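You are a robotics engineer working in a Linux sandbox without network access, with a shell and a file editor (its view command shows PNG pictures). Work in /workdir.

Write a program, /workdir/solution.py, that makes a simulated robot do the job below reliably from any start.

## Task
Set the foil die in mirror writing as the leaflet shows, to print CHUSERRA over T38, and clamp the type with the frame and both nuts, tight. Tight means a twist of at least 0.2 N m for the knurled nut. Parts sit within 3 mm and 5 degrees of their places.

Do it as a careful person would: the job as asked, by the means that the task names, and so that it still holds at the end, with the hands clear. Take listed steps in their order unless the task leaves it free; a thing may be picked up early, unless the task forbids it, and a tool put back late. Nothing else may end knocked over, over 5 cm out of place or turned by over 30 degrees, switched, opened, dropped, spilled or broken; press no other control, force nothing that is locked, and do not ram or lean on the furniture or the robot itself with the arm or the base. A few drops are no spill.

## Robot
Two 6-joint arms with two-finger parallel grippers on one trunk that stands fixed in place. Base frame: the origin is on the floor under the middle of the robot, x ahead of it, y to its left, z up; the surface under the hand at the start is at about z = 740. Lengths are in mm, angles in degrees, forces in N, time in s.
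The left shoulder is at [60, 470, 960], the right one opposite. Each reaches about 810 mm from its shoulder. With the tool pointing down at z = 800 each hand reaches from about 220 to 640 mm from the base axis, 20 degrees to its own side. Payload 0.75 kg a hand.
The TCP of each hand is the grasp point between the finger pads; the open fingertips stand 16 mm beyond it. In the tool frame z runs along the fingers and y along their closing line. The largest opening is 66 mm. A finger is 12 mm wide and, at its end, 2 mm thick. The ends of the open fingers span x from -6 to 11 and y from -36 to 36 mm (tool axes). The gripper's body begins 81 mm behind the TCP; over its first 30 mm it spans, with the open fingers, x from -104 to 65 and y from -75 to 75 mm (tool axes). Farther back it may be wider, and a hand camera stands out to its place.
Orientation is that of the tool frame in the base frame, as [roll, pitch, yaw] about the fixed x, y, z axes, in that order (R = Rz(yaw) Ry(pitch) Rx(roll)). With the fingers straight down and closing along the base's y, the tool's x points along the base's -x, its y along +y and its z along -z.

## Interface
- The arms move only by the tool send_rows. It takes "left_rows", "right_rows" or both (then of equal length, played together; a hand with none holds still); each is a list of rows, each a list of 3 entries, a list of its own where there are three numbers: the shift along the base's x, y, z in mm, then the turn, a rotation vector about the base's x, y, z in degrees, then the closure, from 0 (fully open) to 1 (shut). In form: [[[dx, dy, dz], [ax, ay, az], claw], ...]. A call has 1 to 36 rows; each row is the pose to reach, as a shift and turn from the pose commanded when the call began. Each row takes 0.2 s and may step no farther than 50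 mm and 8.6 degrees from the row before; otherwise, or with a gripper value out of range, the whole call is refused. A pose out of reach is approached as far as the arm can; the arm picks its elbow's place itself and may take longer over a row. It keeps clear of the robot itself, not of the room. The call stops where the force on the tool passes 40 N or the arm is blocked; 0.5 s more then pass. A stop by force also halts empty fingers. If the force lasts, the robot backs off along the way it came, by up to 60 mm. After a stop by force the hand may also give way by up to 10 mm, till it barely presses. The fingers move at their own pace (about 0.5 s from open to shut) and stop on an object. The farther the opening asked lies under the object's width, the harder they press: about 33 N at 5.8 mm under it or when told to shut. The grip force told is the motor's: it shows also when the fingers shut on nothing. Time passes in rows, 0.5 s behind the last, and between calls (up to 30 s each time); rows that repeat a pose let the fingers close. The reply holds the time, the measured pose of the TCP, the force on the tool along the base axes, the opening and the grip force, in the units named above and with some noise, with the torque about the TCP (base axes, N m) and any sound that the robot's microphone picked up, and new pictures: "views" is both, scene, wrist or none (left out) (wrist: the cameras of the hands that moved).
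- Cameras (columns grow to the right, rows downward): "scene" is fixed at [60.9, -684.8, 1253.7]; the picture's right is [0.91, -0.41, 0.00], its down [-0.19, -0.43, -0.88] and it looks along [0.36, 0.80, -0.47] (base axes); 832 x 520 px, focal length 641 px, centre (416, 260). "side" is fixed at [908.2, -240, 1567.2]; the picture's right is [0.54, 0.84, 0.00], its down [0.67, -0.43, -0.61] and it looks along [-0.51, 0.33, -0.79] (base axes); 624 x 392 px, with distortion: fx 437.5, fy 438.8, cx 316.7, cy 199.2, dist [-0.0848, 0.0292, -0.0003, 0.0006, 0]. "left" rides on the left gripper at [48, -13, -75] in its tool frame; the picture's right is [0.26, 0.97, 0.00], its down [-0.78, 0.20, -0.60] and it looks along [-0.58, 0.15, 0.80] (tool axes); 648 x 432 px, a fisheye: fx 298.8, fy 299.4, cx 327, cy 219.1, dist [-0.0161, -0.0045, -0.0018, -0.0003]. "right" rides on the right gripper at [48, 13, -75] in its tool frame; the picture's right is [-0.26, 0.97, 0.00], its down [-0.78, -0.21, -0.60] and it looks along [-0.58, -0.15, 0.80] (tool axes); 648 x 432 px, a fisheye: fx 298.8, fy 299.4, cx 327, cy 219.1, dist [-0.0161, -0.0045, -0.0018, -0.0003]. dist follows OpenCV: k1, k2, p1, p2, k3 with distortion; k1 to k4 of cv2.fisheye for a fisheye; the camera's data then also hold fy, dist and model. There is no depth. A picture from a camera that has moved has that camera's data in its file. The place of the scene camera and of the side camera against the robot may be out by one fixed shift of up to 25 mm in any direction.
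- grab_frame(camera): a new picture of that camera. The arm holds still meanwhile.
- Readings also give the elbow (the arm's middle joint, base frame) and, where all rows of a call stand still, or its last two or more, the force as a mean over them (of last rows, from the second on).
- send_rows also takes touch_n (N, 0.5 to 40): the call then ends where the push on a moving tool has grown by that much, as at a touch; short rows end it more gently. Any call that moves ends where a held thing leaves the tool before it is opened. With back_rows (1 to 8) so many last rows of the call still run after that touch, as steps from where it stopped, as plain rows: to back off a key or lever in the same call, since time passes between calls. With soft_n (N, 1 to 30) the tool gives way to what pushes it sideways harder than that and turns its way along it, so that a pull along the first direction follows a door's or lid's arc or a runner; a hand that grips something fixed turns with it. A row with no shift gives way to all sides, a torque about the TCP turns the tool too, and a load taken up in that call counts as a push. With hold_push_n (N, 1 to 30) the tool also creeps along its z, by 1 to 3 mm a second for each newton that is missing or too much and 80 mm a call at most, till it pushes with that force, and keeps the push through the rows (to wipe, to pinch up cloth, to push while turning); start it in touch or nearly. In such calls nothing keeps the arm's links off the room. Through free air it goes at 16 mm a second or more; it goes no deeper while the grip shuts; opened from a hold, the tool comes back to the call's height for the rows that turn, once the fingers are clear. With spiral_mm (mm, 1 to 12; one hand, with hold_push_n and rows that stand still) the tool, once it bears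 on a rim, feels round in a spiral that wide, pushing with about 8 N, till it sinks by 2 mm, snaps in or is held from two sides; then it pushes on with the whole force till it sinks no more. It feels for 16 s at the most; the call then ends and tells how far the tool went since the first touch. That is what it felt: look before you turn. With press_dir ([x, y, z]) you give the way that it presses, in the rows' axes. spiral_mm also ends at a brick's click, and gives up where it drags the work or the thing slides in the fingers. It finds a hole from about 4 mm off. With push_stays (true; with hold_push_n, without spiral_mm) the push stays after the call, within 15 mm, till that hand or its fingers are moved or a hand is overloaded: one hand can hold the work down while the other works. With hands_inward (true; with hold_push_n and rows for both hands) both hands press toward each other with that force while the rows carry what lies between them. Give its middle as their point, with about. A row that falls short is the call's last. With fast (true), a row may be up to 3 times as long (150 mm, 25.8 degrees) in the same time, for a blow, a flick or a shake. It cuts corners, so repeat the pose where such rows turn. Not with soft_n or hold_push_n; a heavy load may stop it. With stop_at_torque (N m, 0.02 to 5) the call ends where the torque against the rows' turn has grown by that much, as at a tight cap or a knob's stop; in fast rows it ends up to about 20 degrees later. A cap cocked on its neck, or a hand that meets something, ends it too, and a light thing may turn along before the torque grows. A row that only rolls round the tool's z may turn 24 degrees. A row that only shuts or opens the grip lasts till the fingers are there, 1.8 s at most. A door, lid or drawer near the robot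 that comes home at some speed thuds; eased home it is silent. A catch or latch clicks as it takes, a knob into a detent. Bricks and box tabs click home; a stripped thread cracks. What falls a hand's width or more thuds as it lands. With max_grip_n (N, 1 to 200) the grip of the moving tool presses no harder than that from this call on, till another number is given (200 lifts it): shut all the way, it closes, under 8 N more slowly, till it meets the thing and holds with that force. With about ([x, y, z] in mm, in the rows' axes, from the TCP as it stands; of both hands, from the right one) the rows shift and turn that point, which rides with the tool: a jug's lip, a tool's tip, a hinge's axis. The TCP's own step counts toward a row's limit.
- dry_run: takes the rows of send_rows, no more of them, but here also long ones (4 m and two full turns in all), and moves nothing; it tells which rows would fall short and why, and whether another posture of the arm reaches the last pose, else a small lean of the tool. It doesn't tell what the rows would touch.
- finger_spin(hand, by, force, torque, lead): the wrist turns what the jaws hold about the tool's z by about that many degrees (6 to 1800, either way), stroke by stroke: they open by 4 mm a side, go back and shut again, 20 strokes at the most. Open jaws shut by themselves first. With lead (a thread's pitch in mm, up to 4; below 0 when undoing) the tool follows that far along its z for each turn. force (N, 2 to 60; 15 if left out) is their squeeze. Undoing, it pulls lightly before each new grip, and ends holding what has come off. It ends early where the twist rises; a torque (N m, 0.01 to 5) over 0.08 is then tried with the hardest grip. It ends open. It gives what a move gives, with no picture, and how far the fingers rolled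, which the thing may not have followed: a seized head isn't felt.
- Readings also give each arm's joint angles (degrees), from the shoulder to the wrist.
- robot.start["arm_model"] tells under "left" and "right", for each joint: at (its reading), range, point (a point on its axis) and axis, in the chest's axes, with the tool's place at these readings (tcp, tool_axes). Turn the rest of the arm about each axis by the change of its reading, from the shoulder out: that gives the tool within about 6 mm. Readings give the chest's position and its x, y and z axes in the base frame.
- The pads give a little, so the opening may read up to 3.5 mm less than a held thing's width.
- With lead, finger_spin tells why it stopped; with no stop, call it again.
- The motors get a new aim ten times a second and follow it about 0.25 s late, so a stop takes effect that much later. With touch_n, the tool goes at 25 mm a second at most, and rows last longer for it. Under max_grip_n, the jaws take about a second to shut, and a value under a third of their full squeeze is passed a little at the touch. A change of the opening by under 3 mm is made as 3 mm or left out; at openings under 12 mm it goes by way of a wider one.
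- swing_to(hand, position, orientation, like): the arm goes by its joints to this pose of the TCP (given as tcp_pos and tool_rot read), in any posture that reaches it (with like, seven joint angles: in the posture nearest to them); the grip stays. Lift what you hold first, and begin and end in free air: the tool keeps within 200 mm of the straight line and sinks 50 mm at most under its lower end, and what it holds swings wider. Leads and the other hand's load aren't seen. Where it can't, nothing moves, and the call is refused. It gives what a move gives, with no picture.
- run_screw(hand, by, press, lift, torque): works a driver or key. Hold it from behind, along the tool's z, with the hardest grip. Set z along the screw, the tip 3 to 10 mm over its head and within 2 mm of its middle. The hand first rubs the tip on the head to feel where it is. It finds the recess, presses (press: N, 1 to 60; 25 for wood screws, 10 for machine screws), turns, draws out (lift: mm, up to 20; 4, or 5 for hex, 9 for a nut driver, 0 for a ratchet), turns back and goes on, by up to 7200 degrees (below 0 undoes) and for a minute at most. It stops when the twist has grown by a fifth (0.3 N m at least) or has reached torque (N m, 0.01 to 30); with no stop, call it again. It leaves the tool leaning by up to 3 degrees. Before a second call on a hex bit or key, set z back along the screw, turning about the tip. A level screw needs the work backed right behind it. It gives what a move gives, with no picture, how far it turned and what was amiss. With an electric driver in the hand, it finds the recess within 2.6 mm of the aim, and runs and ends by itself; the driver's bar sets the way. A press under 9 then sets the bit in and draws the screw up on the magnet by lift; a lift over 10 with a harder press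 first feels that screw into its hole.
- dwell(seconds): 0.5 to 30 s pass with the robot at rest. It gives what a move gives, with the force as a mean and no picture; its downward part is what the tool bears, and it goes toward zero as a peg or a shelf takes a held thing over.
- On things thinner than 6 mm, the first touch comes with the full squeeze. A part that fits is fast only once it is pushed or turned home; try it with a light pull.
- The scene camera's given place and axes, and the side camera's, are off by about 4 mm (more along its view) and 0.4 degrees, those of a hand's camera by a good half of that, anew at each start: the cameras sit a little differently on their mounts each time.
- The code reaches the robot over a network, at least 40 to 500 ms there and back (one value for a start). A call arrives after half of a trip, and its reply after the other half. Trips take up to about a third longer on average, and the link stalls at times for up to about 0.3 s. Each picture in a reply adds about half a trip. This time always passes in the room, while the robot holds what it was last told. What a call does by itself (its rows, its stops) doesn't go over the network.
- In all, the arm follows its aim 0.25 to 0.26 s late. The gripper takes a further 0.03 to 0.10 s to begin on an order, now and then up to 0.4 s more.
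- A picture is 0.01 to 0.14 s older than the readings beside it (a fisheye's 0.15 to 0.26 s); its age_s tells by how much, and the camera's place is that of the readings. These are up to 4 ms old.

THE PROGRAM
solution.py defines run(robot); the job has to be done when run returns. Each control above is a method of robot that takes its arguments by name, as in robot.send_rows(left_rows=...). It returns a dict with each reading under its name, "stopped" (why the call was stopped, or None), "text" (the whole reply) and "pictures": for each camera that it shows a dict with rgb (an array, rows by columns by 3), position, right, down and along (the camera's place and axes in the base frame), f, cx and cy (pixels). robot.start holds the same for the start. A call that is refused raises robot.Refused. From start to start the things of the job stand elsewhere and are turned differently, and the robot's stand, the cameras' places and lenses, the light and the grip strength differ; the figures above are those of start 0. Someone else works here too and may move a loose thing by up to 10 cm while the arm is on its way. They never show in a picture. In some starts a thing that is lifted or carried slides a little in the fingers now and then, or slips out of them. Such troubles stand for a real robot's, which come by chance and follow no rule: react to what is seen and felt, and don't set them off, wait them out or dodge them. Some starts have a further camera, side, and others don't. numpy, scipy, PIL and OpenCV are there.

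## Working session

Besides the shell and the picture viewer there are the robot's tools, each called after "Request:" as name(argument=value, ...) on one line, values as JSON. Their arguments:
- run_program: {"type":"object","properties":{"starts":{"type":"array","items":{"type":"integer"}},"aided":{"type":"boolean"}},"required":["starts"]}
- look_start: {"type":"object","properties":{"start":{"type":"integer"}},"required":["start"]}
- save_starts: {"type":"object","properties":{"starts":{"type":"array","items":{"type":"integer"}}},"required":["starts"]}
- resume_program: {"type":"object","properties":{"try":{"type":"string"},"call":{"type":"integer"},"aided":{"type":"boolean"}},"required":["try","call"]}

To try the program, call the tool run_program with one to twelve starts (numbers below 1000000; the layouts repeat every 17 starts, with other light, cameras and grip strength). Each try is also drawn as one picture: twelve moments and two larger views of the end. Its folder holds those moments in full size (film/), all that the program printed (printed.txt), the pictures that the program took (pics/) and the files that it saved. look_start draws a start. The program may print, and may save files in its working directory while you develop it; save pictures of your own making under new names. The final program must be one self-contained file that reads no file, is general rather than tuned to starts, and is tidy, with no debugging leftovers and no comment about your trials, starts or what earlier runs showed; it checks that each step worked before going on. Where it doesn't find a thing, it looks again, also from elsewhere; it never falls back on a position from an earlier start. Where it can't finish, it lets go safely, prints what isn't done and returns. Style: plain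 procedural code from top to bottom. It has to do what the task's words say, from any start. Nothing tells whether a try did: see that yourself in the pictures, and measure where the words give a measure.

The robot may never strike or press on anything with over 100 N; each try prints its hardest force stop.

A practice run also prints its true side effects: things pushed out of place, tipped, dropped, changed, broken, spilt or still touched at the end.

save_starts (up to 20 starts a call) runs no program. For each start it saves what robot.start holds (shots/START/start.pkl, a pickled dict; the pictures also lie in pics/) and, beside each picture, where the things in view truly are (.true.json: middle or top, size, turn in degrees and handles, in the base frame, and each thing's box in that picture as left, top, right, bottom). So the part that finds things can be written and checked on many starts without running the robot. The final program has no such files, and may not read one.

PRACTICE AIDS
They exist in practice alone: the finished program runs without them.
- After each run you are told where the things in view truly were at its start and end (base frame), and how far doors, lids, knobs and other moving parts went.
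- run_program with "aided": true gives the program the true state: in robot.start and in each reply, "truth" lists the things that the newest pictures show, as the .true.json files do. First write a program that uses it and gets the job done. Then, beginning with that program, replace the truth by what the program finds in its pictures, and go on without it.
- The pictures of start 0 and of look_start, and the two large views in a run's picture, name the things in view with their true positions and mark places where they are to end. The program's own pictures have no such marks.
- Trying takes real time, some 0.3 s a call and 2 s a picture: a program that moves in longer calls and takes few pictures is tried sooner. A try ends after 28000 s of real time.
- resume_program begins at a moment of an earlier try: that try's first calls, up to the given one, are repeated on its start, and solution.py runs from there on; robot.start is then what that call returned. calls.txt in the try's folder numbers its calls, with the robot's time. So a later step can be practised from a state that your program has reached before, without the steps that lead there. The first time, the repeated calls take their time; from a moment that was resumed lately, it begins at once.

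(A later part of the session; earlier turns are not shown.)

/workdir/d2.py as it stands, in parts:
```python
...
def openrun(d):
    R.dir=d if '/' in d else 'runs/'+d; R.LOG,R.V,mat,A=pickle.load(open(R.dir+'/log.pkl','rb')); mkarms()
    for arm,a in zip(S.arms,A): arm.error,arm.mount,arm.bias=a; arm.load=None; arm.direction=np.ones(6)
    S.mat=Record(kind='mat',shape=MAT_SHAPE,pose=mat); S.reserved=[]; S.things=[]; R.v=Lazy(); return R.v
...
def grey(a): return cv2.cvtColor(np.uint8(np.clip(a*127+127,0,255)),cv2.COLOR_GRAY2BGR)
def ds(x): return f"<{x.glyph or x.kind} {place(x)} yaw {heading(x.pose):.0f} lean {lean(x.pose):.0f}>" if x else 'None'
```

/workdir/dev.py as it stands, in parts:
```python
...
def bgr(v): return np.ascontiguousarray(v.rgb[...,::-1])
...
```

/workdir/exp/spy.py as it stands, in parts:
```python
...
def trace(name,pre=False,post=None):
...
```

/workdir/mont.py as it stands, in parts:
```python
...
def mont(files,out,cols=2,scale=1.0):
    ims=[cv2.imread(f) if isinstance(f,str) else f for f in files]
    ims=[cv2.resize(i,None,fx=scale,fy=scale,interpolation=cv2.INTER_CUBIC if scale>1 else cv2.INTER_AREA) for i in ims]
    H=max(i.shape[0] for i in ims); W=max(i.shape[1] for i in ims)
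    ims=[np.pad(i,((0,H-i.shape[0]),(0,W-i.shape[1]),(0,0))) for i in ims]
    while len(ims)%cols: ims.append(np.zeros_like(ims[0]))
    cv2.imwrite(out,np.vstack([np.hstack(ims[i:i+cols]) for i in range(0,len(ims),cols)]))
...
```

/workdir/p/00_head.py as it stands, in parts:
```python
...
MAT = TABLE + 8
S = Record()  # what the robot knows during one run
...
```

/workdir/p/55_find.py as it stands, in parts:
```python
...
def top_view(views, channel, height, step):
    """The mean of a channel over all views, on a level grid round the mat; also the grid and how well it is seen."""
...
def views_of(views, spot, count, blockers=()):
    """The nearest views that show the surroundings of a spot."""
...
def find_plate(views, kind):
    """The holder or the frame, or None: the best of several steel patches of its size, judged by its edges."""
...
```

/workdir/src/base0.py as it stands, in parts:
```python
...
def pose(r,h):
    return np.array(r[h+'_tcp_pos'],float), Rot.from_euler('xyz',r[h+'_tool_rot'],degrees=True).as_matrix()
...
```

Request:
run_program(starts=[1,2,3,5,7,11,13,14], aided=true)

```text
start 1: the program ran to its end; ended at 1430 s after 406 calls; force stops 0; side effects: none; picture: runs/015_start1/film.png
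truly, at the start (base frame, mm): type holder middle [486.0, -22.0, 768.0], turned -90.0 degrees; letter c type middle [364.0, 13.0, 754.0], turned 10.0 degrees; letter h type middle [434.0, 218.0, 762.0], turned -180.0 degrees; letter u type middle [414.0, -20.0, 762.0], turned 66.0 degrees; letter s type middle [555.0, 16.0, 762.0], turned -56.0 degrees; letter e type middle [377.0, 131.0, 762.0], turned -110.0 degrees; letter r type middle [377.0, -317.0, 762.0], turned -21.0 degrees; letter r type middle [446.0, 298.0, 762.0], turned 109.0 degrees; letter a type middle [498.0, -354.0, 758.0], turned 153.0 degrees; letter t type middle [446.0, -325.0, 762.0], turned -160.0 degrees; figure three type middle [477.0, 108.0, 762.0], turned -154.0 degrees; figure eight type middle [537.0, -202.0, 762.0], turned -137.0 degrees; clamp frame middle [617.0, 202.0, 751.0], turned 10.0 degrees; knurled nut middle [446.0, -202.0, 753.0], turned -1.0 degrees; knurled nut middle [466.0, -263.0, 753.0], turned -81.0 degrees; figure six type middle [471.0, -167.0, 762.0], turned -90.0 degrees
truly, at the end (base frame, mm): type holder middle [447.0, -15.0, 768.0], turned -83.0 degrees; letter c type middle [471.0, -64.0, 775.0], turned -83.0 degrees; letter h type middle [469.0, -49.0, 775.0], turned -83.0 degrees; letter u type middle [467.0, -34.0, 775.0], turned -83.0 degrees; letter s type middle [465.0, -21.0, 775.0], turned -83.0 degrees; letter e type middle [464.0, -8.0, 775.0], turned -83.0 degrees; letter r type middle [461.0, 20.0, 775.0], turned -83.0 degrees; letter r type middle [462.0, 6.0, 775.0], turned -83.0 degrees; letter a type middle [556.0, -50.0, 758.0], turned -149.0 degrees; letter t type middle [446.0, -325.0, 762.0], turned -160.0 degrees; figure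 three type middle [467.0, 122.0, 762.0], turned -90.0 degrees; figure eight type middle [537.0, -202.0, 762.0], turned -137.0 degrees; clamp frame middle [617.0, 202.0, 751.0], turned 10.0 degrees; knurled nut middle [446.0, -202.0, 753.0], turned -1.0 degrees; knurled nut middle [466.0, -263.0, 753.0], turned -81.0 degrees; letter o type middle [472.0, 217.0, 762.0], turned -90.0 degrees
Not done: a part cannot be gripped

start 2: the program ran to its end; ended at 179 s after 46 calls; force stops 0; side effects: none; picture: runs/015_start2/film.png
truly, at the start (base frame, mm): type holder middle [580.0, 21.0, 768.0], turned 70.0 degrees; letter c type middle [452.0, -159.0, 762.0], turned -16.0 degrees; letter h type middle [436.0, 2.0, 762.0], turned -17.0 degrees; letter u type middle [528.0, -226.0, 762.0], turned 7.0 degrees; letter s type middle [555.0, 366.0, 757.0], turned 15.0 degrees; letter e type middle [482.0, -1.0, 762.0], turned -17.0 degrees; letter r type middle [485.0, 151.0, 762.0], turned 170.0 degrees; letter r type middle [404.0, 159.0, 747.0], turned -169.0 degrees; letter a type middle [617.0, -250.0, 762.0], turned 43.0 degrees; letter t type middle [494.0, -234.0, 762.0], turned 103.0 degrees; figure three type middle [446.0, 290.0, 762.0], turned 46.0 degrees; figure eight type middle [493.0, -315.0, 746.0], turned -13.0 degrees; clamp frame middle [676.0, 306.0, 749.0], turned -89.0 degrees; knurled nut middle [563.0, -119.0, 753.0], turned -25.0 degrees; knurled nut middle [498.0, -185.0, 753.0], turned -89.0 degrees; letter b type middle [457.0, 222.0, 762.0], turned -90.0 degrees
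truly, at the end (base frame, mm): type holder middle [580.0, 21.0, 768.0], turned 70.0 degrees; letter c type middle [452.0, -159.0, 762.0], turned -16.0 degrees; letter h type middle [436.0, 2.0, 762.0], turned -17.0 degrees; letter u type middle [528.0, -226.0, 762.0], turned 7.0 degrees; letter s type middle [555.0, 366.0, 757.0], turned 15.0 degrees; letter e type middle [482.0, -1.0, 762.0], turned -17.0 degrees; letter r type middle [485.0, 151.0, 762.0], turned 170.0 degrees; letter r type middle [404.0, 159.0, 747.0], turned -169.0 degrees; letter a type middle [617.0, -250.0, 762.0], turned 43.0 degrees; letter t type middle [494.0, -234.0, 762.0], turned 103.0 degrees; figure three type middle [446.0, 290.0, 762.0], turned 46.0 degrees; figure eight type middle [493.0, -315.0, 746.0], turned -13.0 degrees; clamp frame middle [676.0, 306.0, 749.0], turned -89.0 degrees; knurled nut middle [563.0, -119.0, 753.0], turned -25.0 degrees; knurled nut middle [498.0, -185.0, 753.0], turned -89.0 degrees; letter b type middle [457.0, 222.0, 762.0], turned -90.0 degrees
Not done: no place where the holder is in reach

start 3: the program ran to its end; ended at 154 s after 40 calls; force stops 0; side effects: none; picture: runs/015_start3/film.png
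truly, at the start (base frame, mm): type holder middle [396.0, 66.0, 768.0], turned -4.0 degrees; letter c type middle [440.0, -243.0, 762.0], turned 179.0 degrees; letter h type middle [528.0, 79.0, 762.0], turned -93.0 degrees; letter u type middle [344.0, -35.0, 762.0], turned -124.0 degrees; letter s type middle [584.0, -19.0, 746.0], turned 3.0 degrees; letter e type middle [483.0, -102.0, 762.0], turned -123.0 degrees; letter r type middle [426.0, -289.0, 762.0], turned -60.0 degrees; letter r type middle [400.0, -17.0, 762.0], turned 67.0 degrees; letter a type middle [498.0, -175.0, 762.0], turned -119.0 degrees; letter t type middle [532.0, -68.0, 762.0], turned -85.0 degrees; figure three type middle [434.0, 311.0, 762.0], turned 128.0 degrees; figure eight type middle [527.0, -14.0, 762.0], turned 59.0 degrees; clamp frame middle [529.0, 303.0, 752.0], turned -87.0 degrees; knurled nut middle [366.0, 141.0, 753.0], turned 175.0 degrees; knurled nut middle [445.0, -17.0, 753.0], turned -41.0 degrees; letter b type middle [357.0, 222.0, 762.0], turned -90.0 degrees
truly, at the end (base frame, mm): type holder middle [396.0, 66.0, 768.0], turned -4.0 degrees; letter c type middle [440.0, -243.0, 762.0], turned 179.0 degrees; letter h type middle [528.0, 79.0, 762.0], turned -93.0 degrees; letter u type middle [344.0, -35.0, 762.0], turned -124.0 degrees; letter s type middle [584.0, -19.0, 746.0], turned 3.0 degrees; letter e type middle [483.0, -102.0, 762.0], turned -123.0 degrees; letter r type middle [426.0, -289.0, 762.0], turned -60.0 degrees; letter r type middle [400.0, -17.0, 762.0], turned 67.0 degrees; letter a type middle [498.0, -175.0, 762.0], turned -119.0 degrees; letter t type middle [532.0, -68.0, 762.0], turned -85.0 degrees; figure three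 type middle [434.0, 311.0, 762.0], turned 128.0 degrees; figure eight type middle [527.0, -14.0, 762.0], turned 59.0 degrees; clamp frame middle [529.0, 303.0, 752.0], turned -87.0 degrees; knurled nut middle [366.0, 141.0, 753.0], turned 175.0 degrees; knurled nut middle [445.0, -17.0, 753.0], turned -41.0 degrees; letter o type middle [422.0, 269.0, 762.0], turned -90.0 degrees
Not done: no place where the holder is in reach

start 5: the program ran to its end; ended at 1321 s after 362 calls; force stops 0; side effects: none; picture: runs/015_start5/film.png
truly, at the start (base frame, mm): type holder middle [437.0, 80.0, 768.0], turned -90.0 degrees; letter c type middle [511.0, 99.0, 762.0], turned 134.0 degrees; letter h type middle [379.0, 235.0, 762.0], turned -136.0 degrees; letter u type middle [351.0, 17.0, 762.0], turned -154.0 degrees; letter s type middle [338.0, 354.0, 762.0], turned 120.0 degrees; letter e type middle [527.0, 168.0, 762.0], turned 100.0 degrees; letter r type middle [301.0, 61.0, 747.0], turned -180.0 degrees; letter r type middle [332.0, -59.0, 762.0], turned 166.0 degrees; letter a type middle [313.0, -207.0, 754.0], turned -166.0 degrees; letter t type middle [470.0, -42.0, 762.0], turned 9.0 degrees; figure three type middle [382.0, 316.0, 762.0], turned -157.0 degrees; figure eight type middle [547.0, 39.0, 762.0], turned 9.0 degrees; clamp frame middle [546.0, 269.0, 752.0], turned -147.0 degrees; knurled nut middle [357.0, 148.0, 753.0], turned -38.0 degrees; knurled nut middle [359.0, -198.0, 753.0], turned -164.0 degrees; figure six type middle [422.0, -65.0, 762.0], turned -90.0 degrees
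truly, at the end (base frame, mm): type holder middle [414.0, 86.0, 768.0], turned -106.0 degrees; letter c type middle [417.0, 32.0, 775.0], turned -106.0 degrees; letter h type middle [421.0, 46.0, 775.0], turned -106.0 degrees; letter u type middle [425.0, 61.0, 775.0], turned -106.0 degrees; letter s type middle [429.0, 74.0, 775.0], turned -106.0 degrees; letter e type middle [433.0, 86.0, 775.0], turned -106.0 degrees; letter r type middle [441.0, 114.0, 775.0], turned -106.0 degrees; letter r type middle [437.0, 100.0, 775.0], turned -106.0 degrees; letter a type middle [446.0, 128.0, 775.0], turned -106.0 degrees; letter t type middle [393.0, 79.0, 775.0], turned -106.0 degrees; figure three type middle [397.0, 91.0, 775.0], turned -107.0 degrees; figure eight type middle [401.0, 103.0, 775.0], turned -107.0 degrees; clamp frame middle [546.0, 269.0, 752.0], turned -147.0 degrees; knurled nut middle [357.0, 148.0, 753.0], turned -38.0 degrees; knurled nut middle [359.0, -198.0, 753.0], turned -164.0 degrees; letter o type middle [422.0, 319.0, 762.0], turned -90.0 degrees
types done at call 361

start 7: the program ran to its end; ended at 191 s after 62 calls; force stops 0; side effects: none; picture: runs/015_start7/film.png
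truly, at the start (base frame, mm): type holder middle [380.0, 68.0, 768.0], turned -90.0 degrees; letter c type middle [276.0, -97.0, 762.0], turned -80.0 degrees; letter h type middle [466.0, 57.0, 762.0], turned -69.0 degrees; letter u type middle [419.0, -139.0, 762.0], turned -10.0 degrees; letter s type middle [457.0, -15.0, 762.0], turned 82.0 degrees; letter e type middle [304.0, 96.0, 762.0], turned -173.0 degrees; letter r type middle [312.0, 15.0, 762.0], turned 58.0 degrees; letter r type middle [517.0, 253.0, 758.0], turned -77.0 degrees; letter a type middle [270.0, -152.0, 762.0], turned 66.0 degrees; letter t type middle [480.0, -240.0, 762.0], turned -71.0 degrees; figure three type middle [278.0, 171.0, 762.0], turned 139.0 degrees; figure eight type middle [420.0, -227.0, 762.0], turned 4.0 degrees; clamp frame middle [437.0, 378.0, 752.0], turned -4.0 degrees; knurled nut middle [486.0, -70.0, 753.0], turned -15.0 degrees; knurled nut middle [370.0, -197.0, 753.0], turned -57.0 degrees; letter b type middle [301.0, 261.0, 762.0], turned -90.0 degrees
truly, at the end (base frame, mm): type holder middle [380.0, 68.0, 768.0], turned -90.0 degrees; letter c type middle [276.0, -97.0, 762.0], turned -80.0 degrees; letter h type middle [466.0, 57.0, 762.0], turned -69.0 degrees; letter u type middle [419.0, -139.0, 762.0], turned -10.0 degrees; letter s type middle [457.0, -15.0, 762.0], turned 82.0 degrees; letter e type middle [304.0, 96.0, 762.0], turned -173.0 degrees; letter r type middle [312.0, 15.0, 762.0], turned 58.0 degrees; letter r type middle [517.0, 253.0, 758.0], turned -77.0 degrees; letter a type middle [270.0, -152.0, 762.0], turned 66.0 degrees; letter t type middle [480.0, -240.0, 762.0], turned -71.0 degrees; figure three type middle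 [278.0, 171.0, 762.0], turned 139.0 degrees; figure eight type middle [420.0, -227.0, 762.0], turned 4.0 degrees; clamp frame middle [437.0, 378.0, 752.0], turned -4.0 degrees; knurled nut middle [486.0, -70.0, 753.0], turned -15.0 degrees; knurled nut middle [370.0, -197.0, 753.0], turned -57.0 degrees; letter o type middle [366.0, 307.0, 762.0], turned -90.0 degrees
Not done: the holder or the frame was not found

start 11: the program ran to its end; ended at 300 s after 93 calls; force stops 0; side effects: none; picture: runs/015_start11/film.png
truly, at the start (base frame, mm): type holder middle [509.0, -27.0, 768.0], turned 149.0 degrees; letter c type middle [505.0, -191.0, 762.0], turned -149.0 degrees; letter h type middle [586.0, 130.0, 762.0], turned -120.0 degrees; letter u type middle [465.0, 134.0, 762.0], turned 31.0 degrees; letter s type middle [401.0, 292.0, 762.0], turned 36.0 degrees; letter e type middle [368.0, -20.0, 762.0], turned -32.0 degrees; letter r type middle [400.0, 160.0, 762.0], turned -88.0 degrees; letter r type middle [637.0, 85.0, 750.0], turned 82.0 degrees; letter a type middle [502.0, -303.0, 762.0], turned 21.0 degrees; letter t type middle [480.0, -271.0, 762.0], turned 59.0 degrees; figure three type middle [405.0, 101.0, 762.0], turned -84.0 degrees; figure eight type middle [371.0, -263.0, 762.0], turned -30.0 degrees; clamp frame middle [535.0, 296.0, 752.0], turned -91.0 degrees; knurled nut middle [408.0, -161.0, 753.0], turned 128.0 degrees; knurled nut middle [550.0, -275.0, 753.0], turned 129.0 degrees; figure six type middle [465.0, -133.0, 762.0], turned -90.0 degrees
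truly, at the end (base frame, mm): type holder middle [499.0, -46.0, 768.0], turned 134.0 degrees; letter c type middle [533.0, -230.0, 762.0], turned -90.0 degrees; letter h type middle [586.0, 130.0, 762.0], turned -120.0 degrees; letter u type middle [465.0, 134.0, 762.0], turned 31.0 degrees; letter s type middle [401.0, 292.0, 762.0], turned 36.0 degrees; letter e type middle [368.0, -20.0, 762.0], turned -32.0 degrees; letter r type middle [400.0, 160.0, 762.0], turned -88.0 degrees; letter r type middle [637.0, 85.0, 750.0], turned 82.0 degrees; letter a type middle [502.0, -303.0, 762.0], turned 21.0 degrees; letter t type middle [480.0, -271.0, 762.0], turned 59.0 degrees; figure three type middle [405.0, 101.0, 762.0], turned -84.0 degrees; figure eight type middle [371.0, -263.0, 762.0], turned -30.0 degrees; clamp frame middle [535.0, 296.0, 752.0], turned -91.0 degrees; knurled nut middle [408.0, -161.0, 753.0], turned 128.0 degrees; knurled nut middle [550.0, -275.0, 753.0], turned 129.0 degrees; letter o type middle [466.0, 251.0, 762.0], turned -90.0 degrees
Not done: bringing the holder within reach

start 13: the program ran to its end; ended at 1264 s after 259 calls; force stops 0; side effects: none; picture: runs/015_start13/film.png
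truly, at the start (base frame, mm): type holder middle [388.0, 21.0, 768.0], turned -90.0 degrees; letter c type middle [318.0, -50.0, 762.0], turned -73.0 degrees; letter h type middle [505.0, 35.0, 762.0], turned 100.0 degrees; letter u type middle [259.0, 29.0, 747.0], turned -178.0 degrees; letter s type middle [269.0, 195.0, 754.0], turned 4.0 degrees; letter e type middle [444.0, 214.0, 762.0], turned 135.0 degrees; letter r type middle [496.0, 115.0, 762.0], turned 91.0 degrees; letter r type middle [312.0, -98.0, 762.0], turned 97.0 degrees; letter a type middle [455.0, -224.0, 762.0], turned 35.0 degrees; letter t type middle [333.0, -151.0, 762.0], turned -146.0 degrees; figure three type middle [496.0, 78.0, 762.0], turned -9.0 degrees; figure eight type middle [468.0, -298.0, 762.0], turned -70.0 degrees; clamp frame middle [452.0, 337.0, 752.0], turned 93.0 degrees; knurled nut middle [491.0, -40.0, 753.0], turned -136.0 degrees; knurled nut middle [315.0, -196.0, 753.0], turned -35.0 degrees; letter o type middle [374.0, 260.0, 762.0], turned -90.0 degrees
truly, at the end (base frame, mm): type holder middle [388.0, 21.0, 768.0], turned -90.0 degrees; letter c type middle [406.0, -31.0, 775.0], turned -90.0 degrees; letter h type middle [406.0, -16.0, 775.0], turned -90.0 degrees; letter u type middle [406.0, 1.0, 775.0], turned -91.0 degrees; letter s type middle [269.0, 195.0, 754.0], turned 4.0 degrees; letter e type middle [444.0, 214.0, 762.0], turned 135.0 degrees; letter r type middle [496.0, 115.0, 762.0], turned 91.0 degrees; letter r type middle [312.0, -98.0, 762.0], turned 97.0 degrees; letter a type middle [455.0, -224.0, 762.0], turned 35.0 degrees; letter t type middle [333.0, -151.0, 762.0], turned -146.0 degrees; figure three type middle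 [496.0, 78.0, 762.0], turned -9.0 degrees; figure eight type middle [468.0, -298.0, 762.0], turned -70.0 degrees; clamp frame middle [452.0, 337.0, 752.0], turned 93.0 degrees; knurled nut middle [491.0, -40.0, 753.0], turned -136.0 degrees; knurled nut middle [315.0, -196.0, 753.0], turned -35.0 degrees; letter o type middle [374.0, 260.0, 762.0], turned -90.0 degrees
Not done: setting type S

start 14: the program ran to its end; ended at 769 s after 203 calls; force stops 0; side effects: none; picture: runs/015_start14/film.png
truly, at the start (base frame, mm): type holder middle [387.0, 30.0, 768.0], turned -90.0 degrees; letter c type middle [330.0, -186.0, 762.0], turned 76.0 degrees; letter h type middle [491.0, 60.0, 762.0], turned 13.0 degrees; letter u type middle [476.0, 23.0, 762.0], turned 90.0 degrees; letter s type middle [433.0, 330.0, 762.0], turned -4.0 degrees; letter e type middle [392.0, 327.0, 762.0], turned 136.0 degrees; letter r type middle [340.0, 166.0, 762.0], turned 37.0 degrees; letter r type middle [481.0, 349.0, 762.0], turned 39.0 degrees; letter a type middle [533.0, -63.0, 747.0], turned -32.0 degrees; letter t type middle [441.0, -324.0, 750.0], turned -166.0 degrees; figure three type middle [305.0, 345.0, 762.0], turned 92.0 degrees; figure eight type middle [462.0, -101.0, 762.0], turned 93.0 degrees; clamp frame middle [518.0, 241.0, 751.0], turned -17.0 degrees; knurled nut middle [309.0, 76.0, 753.0], turned -60.0 degrees; knurled nut middle [336.0, -258.0, 753.0], turned -2.0 degrees; figure six type middle [372.0, -115.0, 762.0], turned -90.0 degrees
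truly, at the end (base frame, mm): type holder middle [387.0, 30.0, 768.0], turned -90.0 degrees; letter c type middle [405.0, -22.0, 775.0], turned -90.0 degrees; letter h type middle [405.0, -7.0, 775.0], turned -90.0 degrees; letter u type middle [405.0, 10.0, 775.0], turned -90.0 degrees; letter s type middle [405.0, 23.0, 775.0], turned -90.0 degrees; letter e type middle [405.0, 36.0, 775.0], turned -90.0 degrees; letter r type middle [405.0, 50.0, 775.0], turned -90.0 degrees; letter r type middle [405.0, 64.0, 775.0], turned -90.0 degrees; letter a type middle [533.0, -63.0, 747.0], turned -32.0 degrees; letter t type middle [440.0, -211.0, 762.0], turned 0.0 degrees; figure three type middle [305.0, 345.0, 762.0], turned 92.0 degrees; figure eight type middle [462.0, -101.0, 762.0], turned 93.0 degrees; clamp frame middle [518.0, 241.0, 751.0], turned -17.0 degrees; knurled nut middle [309.0, 76.0, 753.0], turned -60.0 degrees; knurled nut middle [336.0, -258.0, 753.0], turned -2.0 degrees; letter o type middle [372.0, 269.0, 762.0], turned -90.0 degrees
Not done: a part cannot be gripped
```

```bash
cd /workdir; cat > tr.sh <<'EOF'
# tr.sh run from to [width]: condensed trace
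grep -vE "find_bodies -> \[v[0-9]*\]\[\]|land ->|in_holder|find_plates \[" runs/$1/trace.txt | sed -E 's/ +/ /g; s/\[ /[/g; s/ \]/]/g' | awk -v a=$2 -v b=$3 '$1>=a && $1<=b' | cut -c1-${4:-150}
EOF
for s in 2 3; do echo == $s; bash tr.sh 015_start$s 0 999 1800 | sed 's/> </>\n   </g' | cut -c1-130; done; echo == 11;  bash tr.sh 015_start11 36 999 | head -24
```

```text
== 2
 34 100 find_bodies -> [v25 v26 v27][<type [404. 156.5 747.] yaw 150.8 lean 90 |R d[0. -2.5 -0.] yaw -169 tilt 90>
   <type [493.9 -316.7 746.9] yaw -52.9 lean 90 |8 d[0.9 -1.7 0.9] yaw -13 tilt 90>
   <H [435.6 -0.2 762.1] yaw -16.0 lean 0 |H d[-0.4 -2.2 0.1] yaw -17 tilt 0>
   <6 [522.1 -116.7 762.] yaw -92.6 lean 0>
   <U [528.5 -228.5 762.] yaw 9.5 lean 0 |U d[0.5 -2.5 -0.] yaw 7 tilt 0>
   <C [450.9 -161.6 762.] yaw -15.0 lean 0 |C d[-1.1 -2.6 -0.] yaw -16 tilt 0>
   <A [616.9 -253.2 762.] yaw 44.0 lean 0 |A d[-0.1 -3.2 0.] yaw 43 tilt 0>
   <nut [497.6 -187.8 753.] yaw -15.8 lean 0 |nut d[-0.4 -2.8 -0.] yaw -89 tilt 0>
   <R [484.7 148.6 762.] yaw 169.4 lean 0 |R d[-0.3 -2.4 0.] yaw 170 tilt 0>
   <E [481.8 -3.3 762.1] yaw -17.0 lean 0 |E d[-0.2 -2.3 0.1] yaw -17 tilt 0>
   <nut [563.2 -121.4 753.] yaw 28.0 lean 0 |nut d[0.2 -2.4 0.] yaw -25 tilt 0>
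   <B [456.7 219.3 762.] yaw -90.1 lean 0 |B d[-0.3 -2.7 -0.] yaw -90 tilt 0>
   <T [494.1 -236.9 762.] yaw 103.0 lean 0 |T d[0.1 -2.9 0.] yaw 103 tilt 0>
   <S [556. 363.9 758.2] yaw 14.9 lean 20 |S d[1. -2.1 1.2] yaw 15 tilt 21>
   <O [521.9 266.6 762.] yaw -90.5 lean 0>
   <3 [445.7 287.8 762.] yaw 45.7 lean 0 |3 d[-0.3 -2.2 -0.] yaw 46 tilt 0>] (10s)
 34 100 examine [493.5 -315.8 746.9]
 37 130 find_bodies -> [v28 v29 v30][<type [492.4 -316.9 746.8] yaw 12.6 lean 90 |8 d[-0.6 -1.9 0.8] yaw -13 tilt 90>] 
 37 130 examine [405. 156.6 747.]
 41 150 find_bodies -> [v31 v32 v33][<type [403.9 157.2 746.8] yaw 174.0 lean 90 |R d[-0.1 -1.8 -0.2] yaw -169 tilt 90>] 
 41 150 examine [556.1 363.5 757.2]
 45 172 find_bodies -> [v34 v35 v36][<S [556. 363.9 757.4] yaw 15.0 lean 21 |S d[1. -2.1 0.4] yaw 15 tilt 21>] 
 45 172 holder_target raises Unfinished('no place where the holder is in reach')
== 3
 34 106 find_bodies -> [v25 v26 v27][<nut [366.3 141.2 753.] yaw 0.8 lean 0 |nut d[0.3 0.2 -0.] yaw 175 tilt 0>
   <type [585.2 -18.6 746.9] yaw 20.7 lean 90 |S d[1.2 0.4 0.9] yaw 3 tilt 90>
   <H [528. 79.5 762.] yaw -93.1 lean 0 |H d[0. 0.5 -0.] yaw -93 tilt 0>
   <U [344.9 -35.5 761.9] yaw -123.5 lean 0 |U d[0.9 -0.5 -0.1] yaw -124 tilt 0>
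   <R [400.2 -16.5 762.] yaw 66.8 lean 0 |R d[0.2 0.5 -0.] yaw 67 tilt 0>
   <nut [445.2 -16.4 753.] yaw 0.1 lean 0 |nut d[0.2 0.6 0.] yaw -41 tilt 0>
   <O [422.3 269.7 762.] yaw -88.4 lean 0 |O d[0.3 0.7 0.] yaw -90 tilt 0>
   <T [532.6 -68. 762.] yaw -84.4 lean 0 |T d[0.6 -0. -0.] yaw -85 tilt 0>
   <E [484.1 -102.2 762.] yaw -122.7 lean 0 |E d[1.1 -0.2 -0.] yaw -123 tilt 0>
   <A [499.1 -174.7 762.1] yaw -119.4 lean 0 |A d[1.1 0.3 0.1] yaw -119 tilt 0>
   <B [357.4 221.8 762.] yaw -90.5 lean 0>
   <8 [527.8 -13.2 762.1] yaw 60.2 lean 0 |8 d[0.8 0.8 0.1] yaw 59 tilt 0>
   <6 [422.7 -114.4 762.] yaw -92.1 lean 0>
   <C [440.5 -242.5 762.] yaw 178.8 lean 0 |C d[0.5 0.5 0.] yaw 179 tilt 0>
   <R [427.1 -288.9 762.] yaw -60.5 lean 0 |R d[1.1 0.1 0.] yaw -60 tilt 0>
   <3 [434.6 311.8 762.] yaw 129.6 lean 0 |3 d[0.6 0.8 0.] yaw 128 tilt 0>] (19s)
 34 106 examine [584.2 -18.7 746.9]
 39 148 find_bodies -> [v28 v29 v30][<type [584.3 -18.5 747.] yaw 18.6 lean 90 |S d[0.3 0.5 1.] yaw 3 tilt 90>] 
 39 148 holder_target raises Unfinished('no place where the holder is in reach')
== 11
 38 156 find_bodies -> [v28 v29 v30][<type [638. 84.8 750.5] yaw 82.1 lean 102 |R d[1. -0.2 0.5] yaw 82 tilt 103>] 
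 38 156 holder_target -> [470. -96.1 748.] yaw 129 from <holder [510. -26.1 768.] yaw 148.9 lean 0 |holder d[1. 0.9 0.] yaw 149 tilt 0> mat [486.4 12.
 38 156 advance <C [506. -190.1 762.1] yaw -147.7 lean 0 |C d[1. 0.9 0.1] yaw -149 tilt 0> None
 38 156 plan_move -> plan(right w16 j26.0 th0 tw0 put) 
 42 173 still_there -> True v31 <C [505.7 -190.5 762.1] yaw -149.4 lean 0 |C d[0.7 0.5 0.1] yaw -149 tilt 0> 
 46 185 pick -> True width 15.0 (20s)
 46 185 put_down right plan(right w16 j26.0 th0 tw0 put)
 47 190 see_load -> v32 <C [533.8 -220.9 808.2] yaw -90.3 lean 1 |C d[0.8 1.1 1.2] yaw -90 tilt 1> hold [1.6 0.2 31.3] 
 51 201 still_there -> True v33 <C [534.8 -228.2 762.] yaw -90.3 lean 0 |C d[1.8 1.8 0.] yaw -90 tilt 0> 
 51 201 drag 1 [-16.1 -25.3 -0.]
 53 207 see_holder -> v34 <holder [509.9 -25.9 767.8] yaw 148.9 lean 0 |holder d[0.9 1.1 -0.2] yaw 149 tilt 0> 
 62 234 drag 1 [-16.4 -25.1 0.]
 63 236 see_holder -> v36 <holder [504.4 -37.8 767.6] yaw 140.1 lean 0 |holder d[0.4 1.2 -0.4] yaw 140 tilt 0> 
 67 245 STOPPED stopped in row 11 (right hand): the held thing left the tool; the commanded pose is now the measured one
 67 248 drag raises Mishap('stopped in row 11 (right hand): the held thing left the tool; the commanded pose is now the measured one')
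 67 248 recover
 70 255 drag 1 [-16.4 -25.1 0.]
 72 258 see_holder raises Mishap('the holder is not where it was')
 72 258 drag raises Mishap('the holder is not where it was')
 72 258 recover
 72 258 drag 1 [-16.4 -25.1 0.]
 73 260 see_holder raises Mishap('the holder is not where it was')
 73 260 drag raises Mishap('the holder is not where it was')
 73 260 recover
```

```bash
cd /workdir; echo == 1; bash tr.sh 015_start1 330 999 | tail -22; echo == 13; bash tr.sh 015_start13 35 999 | grep -A9 -E "advance <(S|type)" | head -42; echo == 14; bash tr.sh 015_start14 170 999 | tail -5;  bash tr.sh 015_start14 35 50
```

```text
== 1
 359 1258 see_holder -> v81 <holder [445.5 -18.5 768.4] yaw -82.7 lean 0 |holder d[-1.5 -3.5 0.4] yaw -83 tilt 0> 
 371 1302 seat_type right seat type A
 372 1304 see_load -> v82 <A [453. 27. 826.9] yaw -82.5 lean 7 |A d[-1. -3. 1.9] yaw -82 tilt 7> hold [10.1 -0.1 29.7] 
 372 1304 see_holder -> v82 <holder [445.3 -18.6 768.3] yaw -82.8 lean 0 |holder d[-1.7 -3.6 0.3] yaw -83 tilt 0> 
 383 1344 advance raises Mishap('the part does not go in')
 383 1344 recover
 385 1347 put_down right namespace(places=array([[[1. , 0. , 0. , 392.5],
 386 1354 see_load -> v83 <A [526.2 -35. 803.] yaw -150.2 lean 0 |A d[-0.8 -3. 1.] yaw -150 tilt 1> hold [10.3 -0.1 29.4] 
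 390 1365 still_there -> True v84 <A [543.1 -24.3 762.] yaw -150.4 lean 0 |A d[1.1 -2.3 0.] yaw -151 tilt 0> 
 390 1365 advance <A [543.1 -24.3 762.] yaw -150.4 lean 0 |A d[1.1 -2.3 0.] yaw -151 tilt 0> seat type A
 390 1365 plan_move -> plan(right w16 j26.0 th30 tw0 SEAT) 
 392 1369 still_there -> True v85 <A [542.4 -24.6 762.] yaw -150.4 lean 0 |A d[0.4 -2.6 0.] yaw -151 tilt 0> 
 397 1382 STOPPED stopped in row 10 (right hand): the held thing left the tool; the commanded pose is now the measured one
 397 1385 pick raises Mishap('stopped in row 10 (right hand): the held thing left the tool; the commanded pose is now the measured one')
 397 1385 advance raises Mishap('stopped in row 10 (right hand): the held thing left the tool; the commanded pose is now the measured one')
 397 1385 recover
 400 1390 find_again <A [545.7 -25.6 762.] yaw -150.8 lean 0>
 400 1390 examine [545.7 -25.6 761.]
 405 1422 find_bodies -> [v86 v87 v88][<type [555.8 -52.6 758.5] yaw 29.6 lean 102 |A d[-0.2 -2.6 0.5] yaw -149 tilt 103>] 
 405 1422 advance <type [555.8 -52.6 758.5] yaw 29.6 lean 102 |A d[-0.2 -2.6 0.5] yaw -149 tilt 103> None
 405 1422 plan_move -> None (2s)
 405 1422 advance raises Unfinished('a part cannot be gripped')
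== 13
 93 358 advance <type [257.7 28.3 746.7] yaw 177.2 lean 90 |U d[-1.3 -0.7 -0.3] yaw -178 tilt 90> None
 93 358 plan_move -> plan(left w16 j26.0 th100 tw0 put) (3s)
 94 367 still_there -> True v40 <type [257.2 28.3 746.7] yaw 176.8 lean 90 |U d[-1.8 -0.7 -0.3] yaw -178 tilt 90> 
 99 384 pick -> True width 15.1 (16s)
 99 384 put_down left plan(left w16 j26.0 th100 tw0 put)
 100 388 see_load -> v41 <type [396.3 163.1 799.2] yaw 154.1 lean 89 |U d[-1.7 -1.9 1.2] yaw -162 tilt 90> hold [-16.5 -0.4 9.7] 
 104 402 still_there -> True v42 <type [380.1 162. 755.] yaw 134.9 lean 90 |U d[-0.9 -2. 0.] yaw 108 tilt 90> 
 104 402 advance <type [380.1 162. 755.] yaw 134.9 lean 90 |U d[-0.9 -2. 0.] yaw 108 tilt 90> None
 104 402 plan_move -> plan(left w16 j26.0 th50 tw0 put) (3s)
 106 412 still_there -> True v43 <type [380.9 162.5 755.] yaw 154.9 lean 90 |U d[-0.1 -1.5 0.] yaw 108 tilt 90> 
 111 428 pick -> True width 15.1 (17s)
 111 428 put_down left plan(left w16 j26.0 th50 tw0 put)
 112 435 see_load -> v44 <type [425.2 180.8 791.8] yaw -150.4 lean 8 |U d[0.2 -1.2 -0.2] yaw 30 tilt 7> hold [-12.3 0. 25.6] 
 116 448 still_there -> True v45 <U [394.6 161.5 762.] yaw 29.4 lean 0 |U d[-0.4 -1.5 -0.] yaw 30 tilt 0> 
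 116 448 advance <U [394.6 161.5 762.] yaw 29.4 lean 0 |U d[-0.4 -1.5 -0.] yaw 30 tilt 0> seat type U
 116 448 plan_move -> plan(left w16 j26.0 th10 tw0 SEAT) 
 118 454 still_there -> True v46 <U [394.5 161.9 762.] yaw 30.1 lean 0 |U d[-0.5 -1.1 -0.] yaw 30 tilt 0> 
--
 140 539 advance <S [268.2 193.3 754.] yaw 4.7 lean 0 |S d[-0.8 -1.7 -0.] yaw 4 tilt 0> seat type S
 140 539 plan_move -> plan(left w16 j26.0 th0 tw0 SEAT) 
 141 544 still_there -> False v49 <S [269.1 194.2 754.] yaw 4.1 lean 0 |S d[0.1 -0.8 -0.] yaw 4 tilt 0> 
 141 544 find_again <S [269.1 194.2 754.] yaw 4.1 lean 0 |S d[0.1 -0.8 -0.] yaw 4 tilt 0>
 141 544 examine [269.1 194.2 753.]
 144 564 find_bodies -> [v50 v51 v52][<S [268.7 194. 753.9] yaw 3.3 lean 0 |S d[-0.3 -1. -0.1] yaw 4 tilt 0>] 
 144 564 pick -> False width 25.9 (17s)
 144 564 advance <S [268.7 194. 753.9] yaw 3.3 lean 0 |S d[-0.3 -1. -0.1] yaw 4 tilt 0> seat type S
 144 564 plan_move -> plan(left w16 j26.0 th0 tw0 SEAT) 
 145 569 still_there -> False v53 <S [268.9 194.1 753.9] yaw 4.4 lean 0 |S d[-0.1 -0.9 -0.1] yaw 4 tilt 0> 
 145 569 find_again <S [268.9 194.1 753.9] yaw 4.4 lean 0 |S d[-0.1 -0.9 -0.1] yaw 4 tilt 0>
 145 569 examine [268.9 194.1 752.9]
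 148 588 find_bodies -> [v54 v55 v56][<S [268.6 194. 753.9] yaw 2.9 lean 0 |S d[-0.4 -1. -0.1] yaw 4 tilt 0>] 
 148 588 pick -> False width 25.9 (16s)
 148 588 advance <S [268.6 194. 753.9] yaw 2.9 lean 0 |S d[-0.4 -1. -0.1] yaw 4 tilt 0> seat type S
 148 588 plan_move -> plan(left w16 j26.0 th0 tw0 SEAT) 
 149 593 still_there -> False v57 <S [268.9 194.1 753.9] yaw 3.9 lean 0 |S d[-0.1 -0.9 -0.1] yaw 4 tilt 0> 
 149 593 find_again <S [268.9 194.1 753.9] yaw 3.9 lean 0 |S d[-0.1 -0.9 -0.1] yaw 4 tilt 0>
 149 593 examine [268.9 194.1 752.9]
 152 612 find_bodies -> [v58 v59 v60][<S [268.7 194. 753.9] yaw 2.9 lean 0 |S d[-0.3 -1. -0.1] yaw 4 tilt 0>] 
 152 612 pick -> False width 25.9 (16s)
 152 612 advance <S [268.7 194. 753.9] yaw 2.9 lean 0 |S d[-0.3 -1. -0.1] yaw 4 tilt 0> seat type S
 152 612 plan_move -> plan(left w16 j26.0 th0 tw0 SEAT) 
 153 617 still_there -> False v61 <S [268.8 194. 753.9] yaw 3.8 lean 0 |S d[-0.2 -1. -0.1] yaw 4 tilt 0> 
== 14
 199 742 examine [440.5 -209.3 761.]
 202 761 find_bodies -> [v64 v65 v66][<T [440.5 -211.7 761.9] yaw 0.2 lean 0 |T d[0.5 -0.7 -0.1] yaw 0 tilt 0>] 
 202 761 advance <type [532.6 -62.8 746.9] yaw -63.4 lean 90 |A d[-0.4 0.2 -0.1] yaw -32 tilt 90> None
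 202 761 plan_move -> None (4s)
 202 761 advance raises Unfinished('a part cannot be gripped')
 37 138 find_bodies -> [v28 v29 v30][<type [440.9 -323.6 750.4] yaw 14.7 lean 102 |T d[-0.1 0.4 0.4] yaw -166 tilt 103>] 
 37 138 examine [531.8 -63.1 746.9]
 42 167 find_bodies -> [v31 v32 v33][<type [532.6 -62.8 746.9] yaw -63.4 lean 90 |A d[-0.4 0.2 -0.1] yaw -32 tilt 90>] 
 42 167 advance <C [329.7 -186. 762.] yaw 76.5 lean 0 |C d[-0.3 -0. 0.] yaw 76 tilt 0> seat type C
 42 167 plan_move -> plan(right w16 j26.0 th10 tw0 SEAT) 
 44 173 still_there -> True v34 <C [330.1 -186.8 762.] yaw 75.5 lean 0 |C d[0.1 -0.8 0.] yaw 76 tilt 0> 
```

```bash
cd /workdir; grep -E "check_types|in_holder" runs/015_start1/trace.txt | cut -c1-70 | tail -22 | paste - - ; grep -h "check_types" runs/015_start{5,13,14}/trace.txt | awk '{printf "%s %s; ",$5,$6}'; echo; bash tr.sh 015_start14 183 200; cat > t.py <<'EOF'
from d2 import *
ims=[]
v=openrun('015_start1'); ims+=[bgr(v[82]),bgr(v[86])]
v=openrun('015_start14'); ims+=[bgr(v[31])]
v=openrun('015_start7'); V=[v[n] for n in range(28)]
for k in ('holder','frame'): print(ds(find_plate(V,k)))
print(S.mat.pose[:3,3],[a.error for a in S.arms])
sh=views_of(V,np.array([437,378,752.]),4); print([x.n for x in sh]); ims+=[bgr(x) for x in sh[:2]]
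st,pts,w=top_view(V,'steel',MAT+8,3); ims.append(cv2.resize(grey(st).transpose(1,0,2),None,fx=2,fy=2))
mont.mont(ims,'v/m.png',3,.8)
EOF
python3 t.py
```

```text
 190  668      in_holder -> [ 7.5 18.9 14.8] 	 192  673      check_types -> S 1.9 
 204  714      in_holder -> [-15.9  18.4  13.7] 	 205  717      in_holder -> [-5.6 17.9 13.7] 
 205  717      in_holder -> [-5.6 17.9 13.7] 	 207  723      check_types -> E 2.5 
 221  773      in_holder -> [-29.7  18.9  13.7] 	 222  777      in_holder -> [-20.3  18.8  13.7] 
 222  777      in_holder -> [-20.3  18.8  13.7] 	 224  783      check_types -> R 0.9 
 243  855      in_holder -> [-44.   18.6  12.8] 	 244  858      in_holder -> [-34.4  18.7  13.1] 
 244  858      in_holder -> [-34.4  18.7  13.1] 	 246  864      check_types -> R 2.1 
 287 1012      in_holder -> [-51.5  17.7  18.8] 	 295 1040      in_holder -> [-51.6  18.3  16.9] 
 308 1086      in_holder -> [-51.6  18.1  17.1] 	 319 1124      in_holder -> [-51.5  18.3  18. ] 
 345 1210      in_holder -> [-54.7  17.9  20.7] 	 357 1252      in_holder -> [-52.3  19.   19.8] 
 370 1299      in_holder -> [-51.8  19.   19.1] 	 382 1341      in_holder -> [-51.9  19.1  19.3] 
C -0.0; H -0.0; U 0.8; S 1.2; E -0.3; R 1.4; R 1.7; A 2.1; T 0.0; 3 -0.1; 8 1.7; C -1.7; H 0.8; U 0.1; C -0.0; H -0.4; U 0.3; S 0.4; E 0.6; R 1.0; R 1.9; 
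 186 694 see_holder -> v60 <holder [386.1 30.1 767.8] yaw -90.0 lean 0 |holder d[-0.9 0.1 -0.2] yaw -90 tilt 0> 
 186 694 check_types -> R 1.9 
 186 694 advance <type [440.9 -323.6 750.4] yaw 14.7 lean 102 |T d[-0.1 0.4 0.4] yaw -166 tilt 103> None
 186 694 plan_move -> plan(right w14 j26.0 th70 tw20 put) (4s)
 188 706 still_there -> True v61 <type [441.2 -323.9 750.4] yaw 14.2 lean 103 |T d[0.2 0.1 0.4] yaw -166 tilt 103> 
 193 721 pick -> True width 13.0 (16s)
 193 721 put_down right plan(right w14 j26.0 th70 tw20 put)
 195 731 see_load -> v62 <type [438.8 -233.4 796.7] yaw -179.4 lean 24 |T d[0.8 0.6 -0.3] yaw 0 tilt 26> hold [17.9 -0.4 18.3] 
 199 742 still_there -> True v63 <type [440.5 -209.3 762.] yaw -179.3 lean 0 |T d[0.5 1.7 -0.] yaw 0 tilt 0> 
 199 742 find_again <type [440.5 -209.3 762.] yaw -179.3 lean 0 |T d[0.5 1.7 -0.] yaw 0 tilt 0>
 199 742 examine [440.5 -209.3 761.]
None
<frame [435.83 389.79 748.67] yaw -4 lean 2>
[385.83  58.85 748.  ] [array([-0.42,  0.03,  0.08,  0.09, -0.56,  2.19, -2.09,  7.62,  0.34]), array([-1.2 , -0.04,  0.23,  2.79,  1.61, -0.03,  5.93, -7.65,  0.47])]
[14, 8, 15, 13]
```

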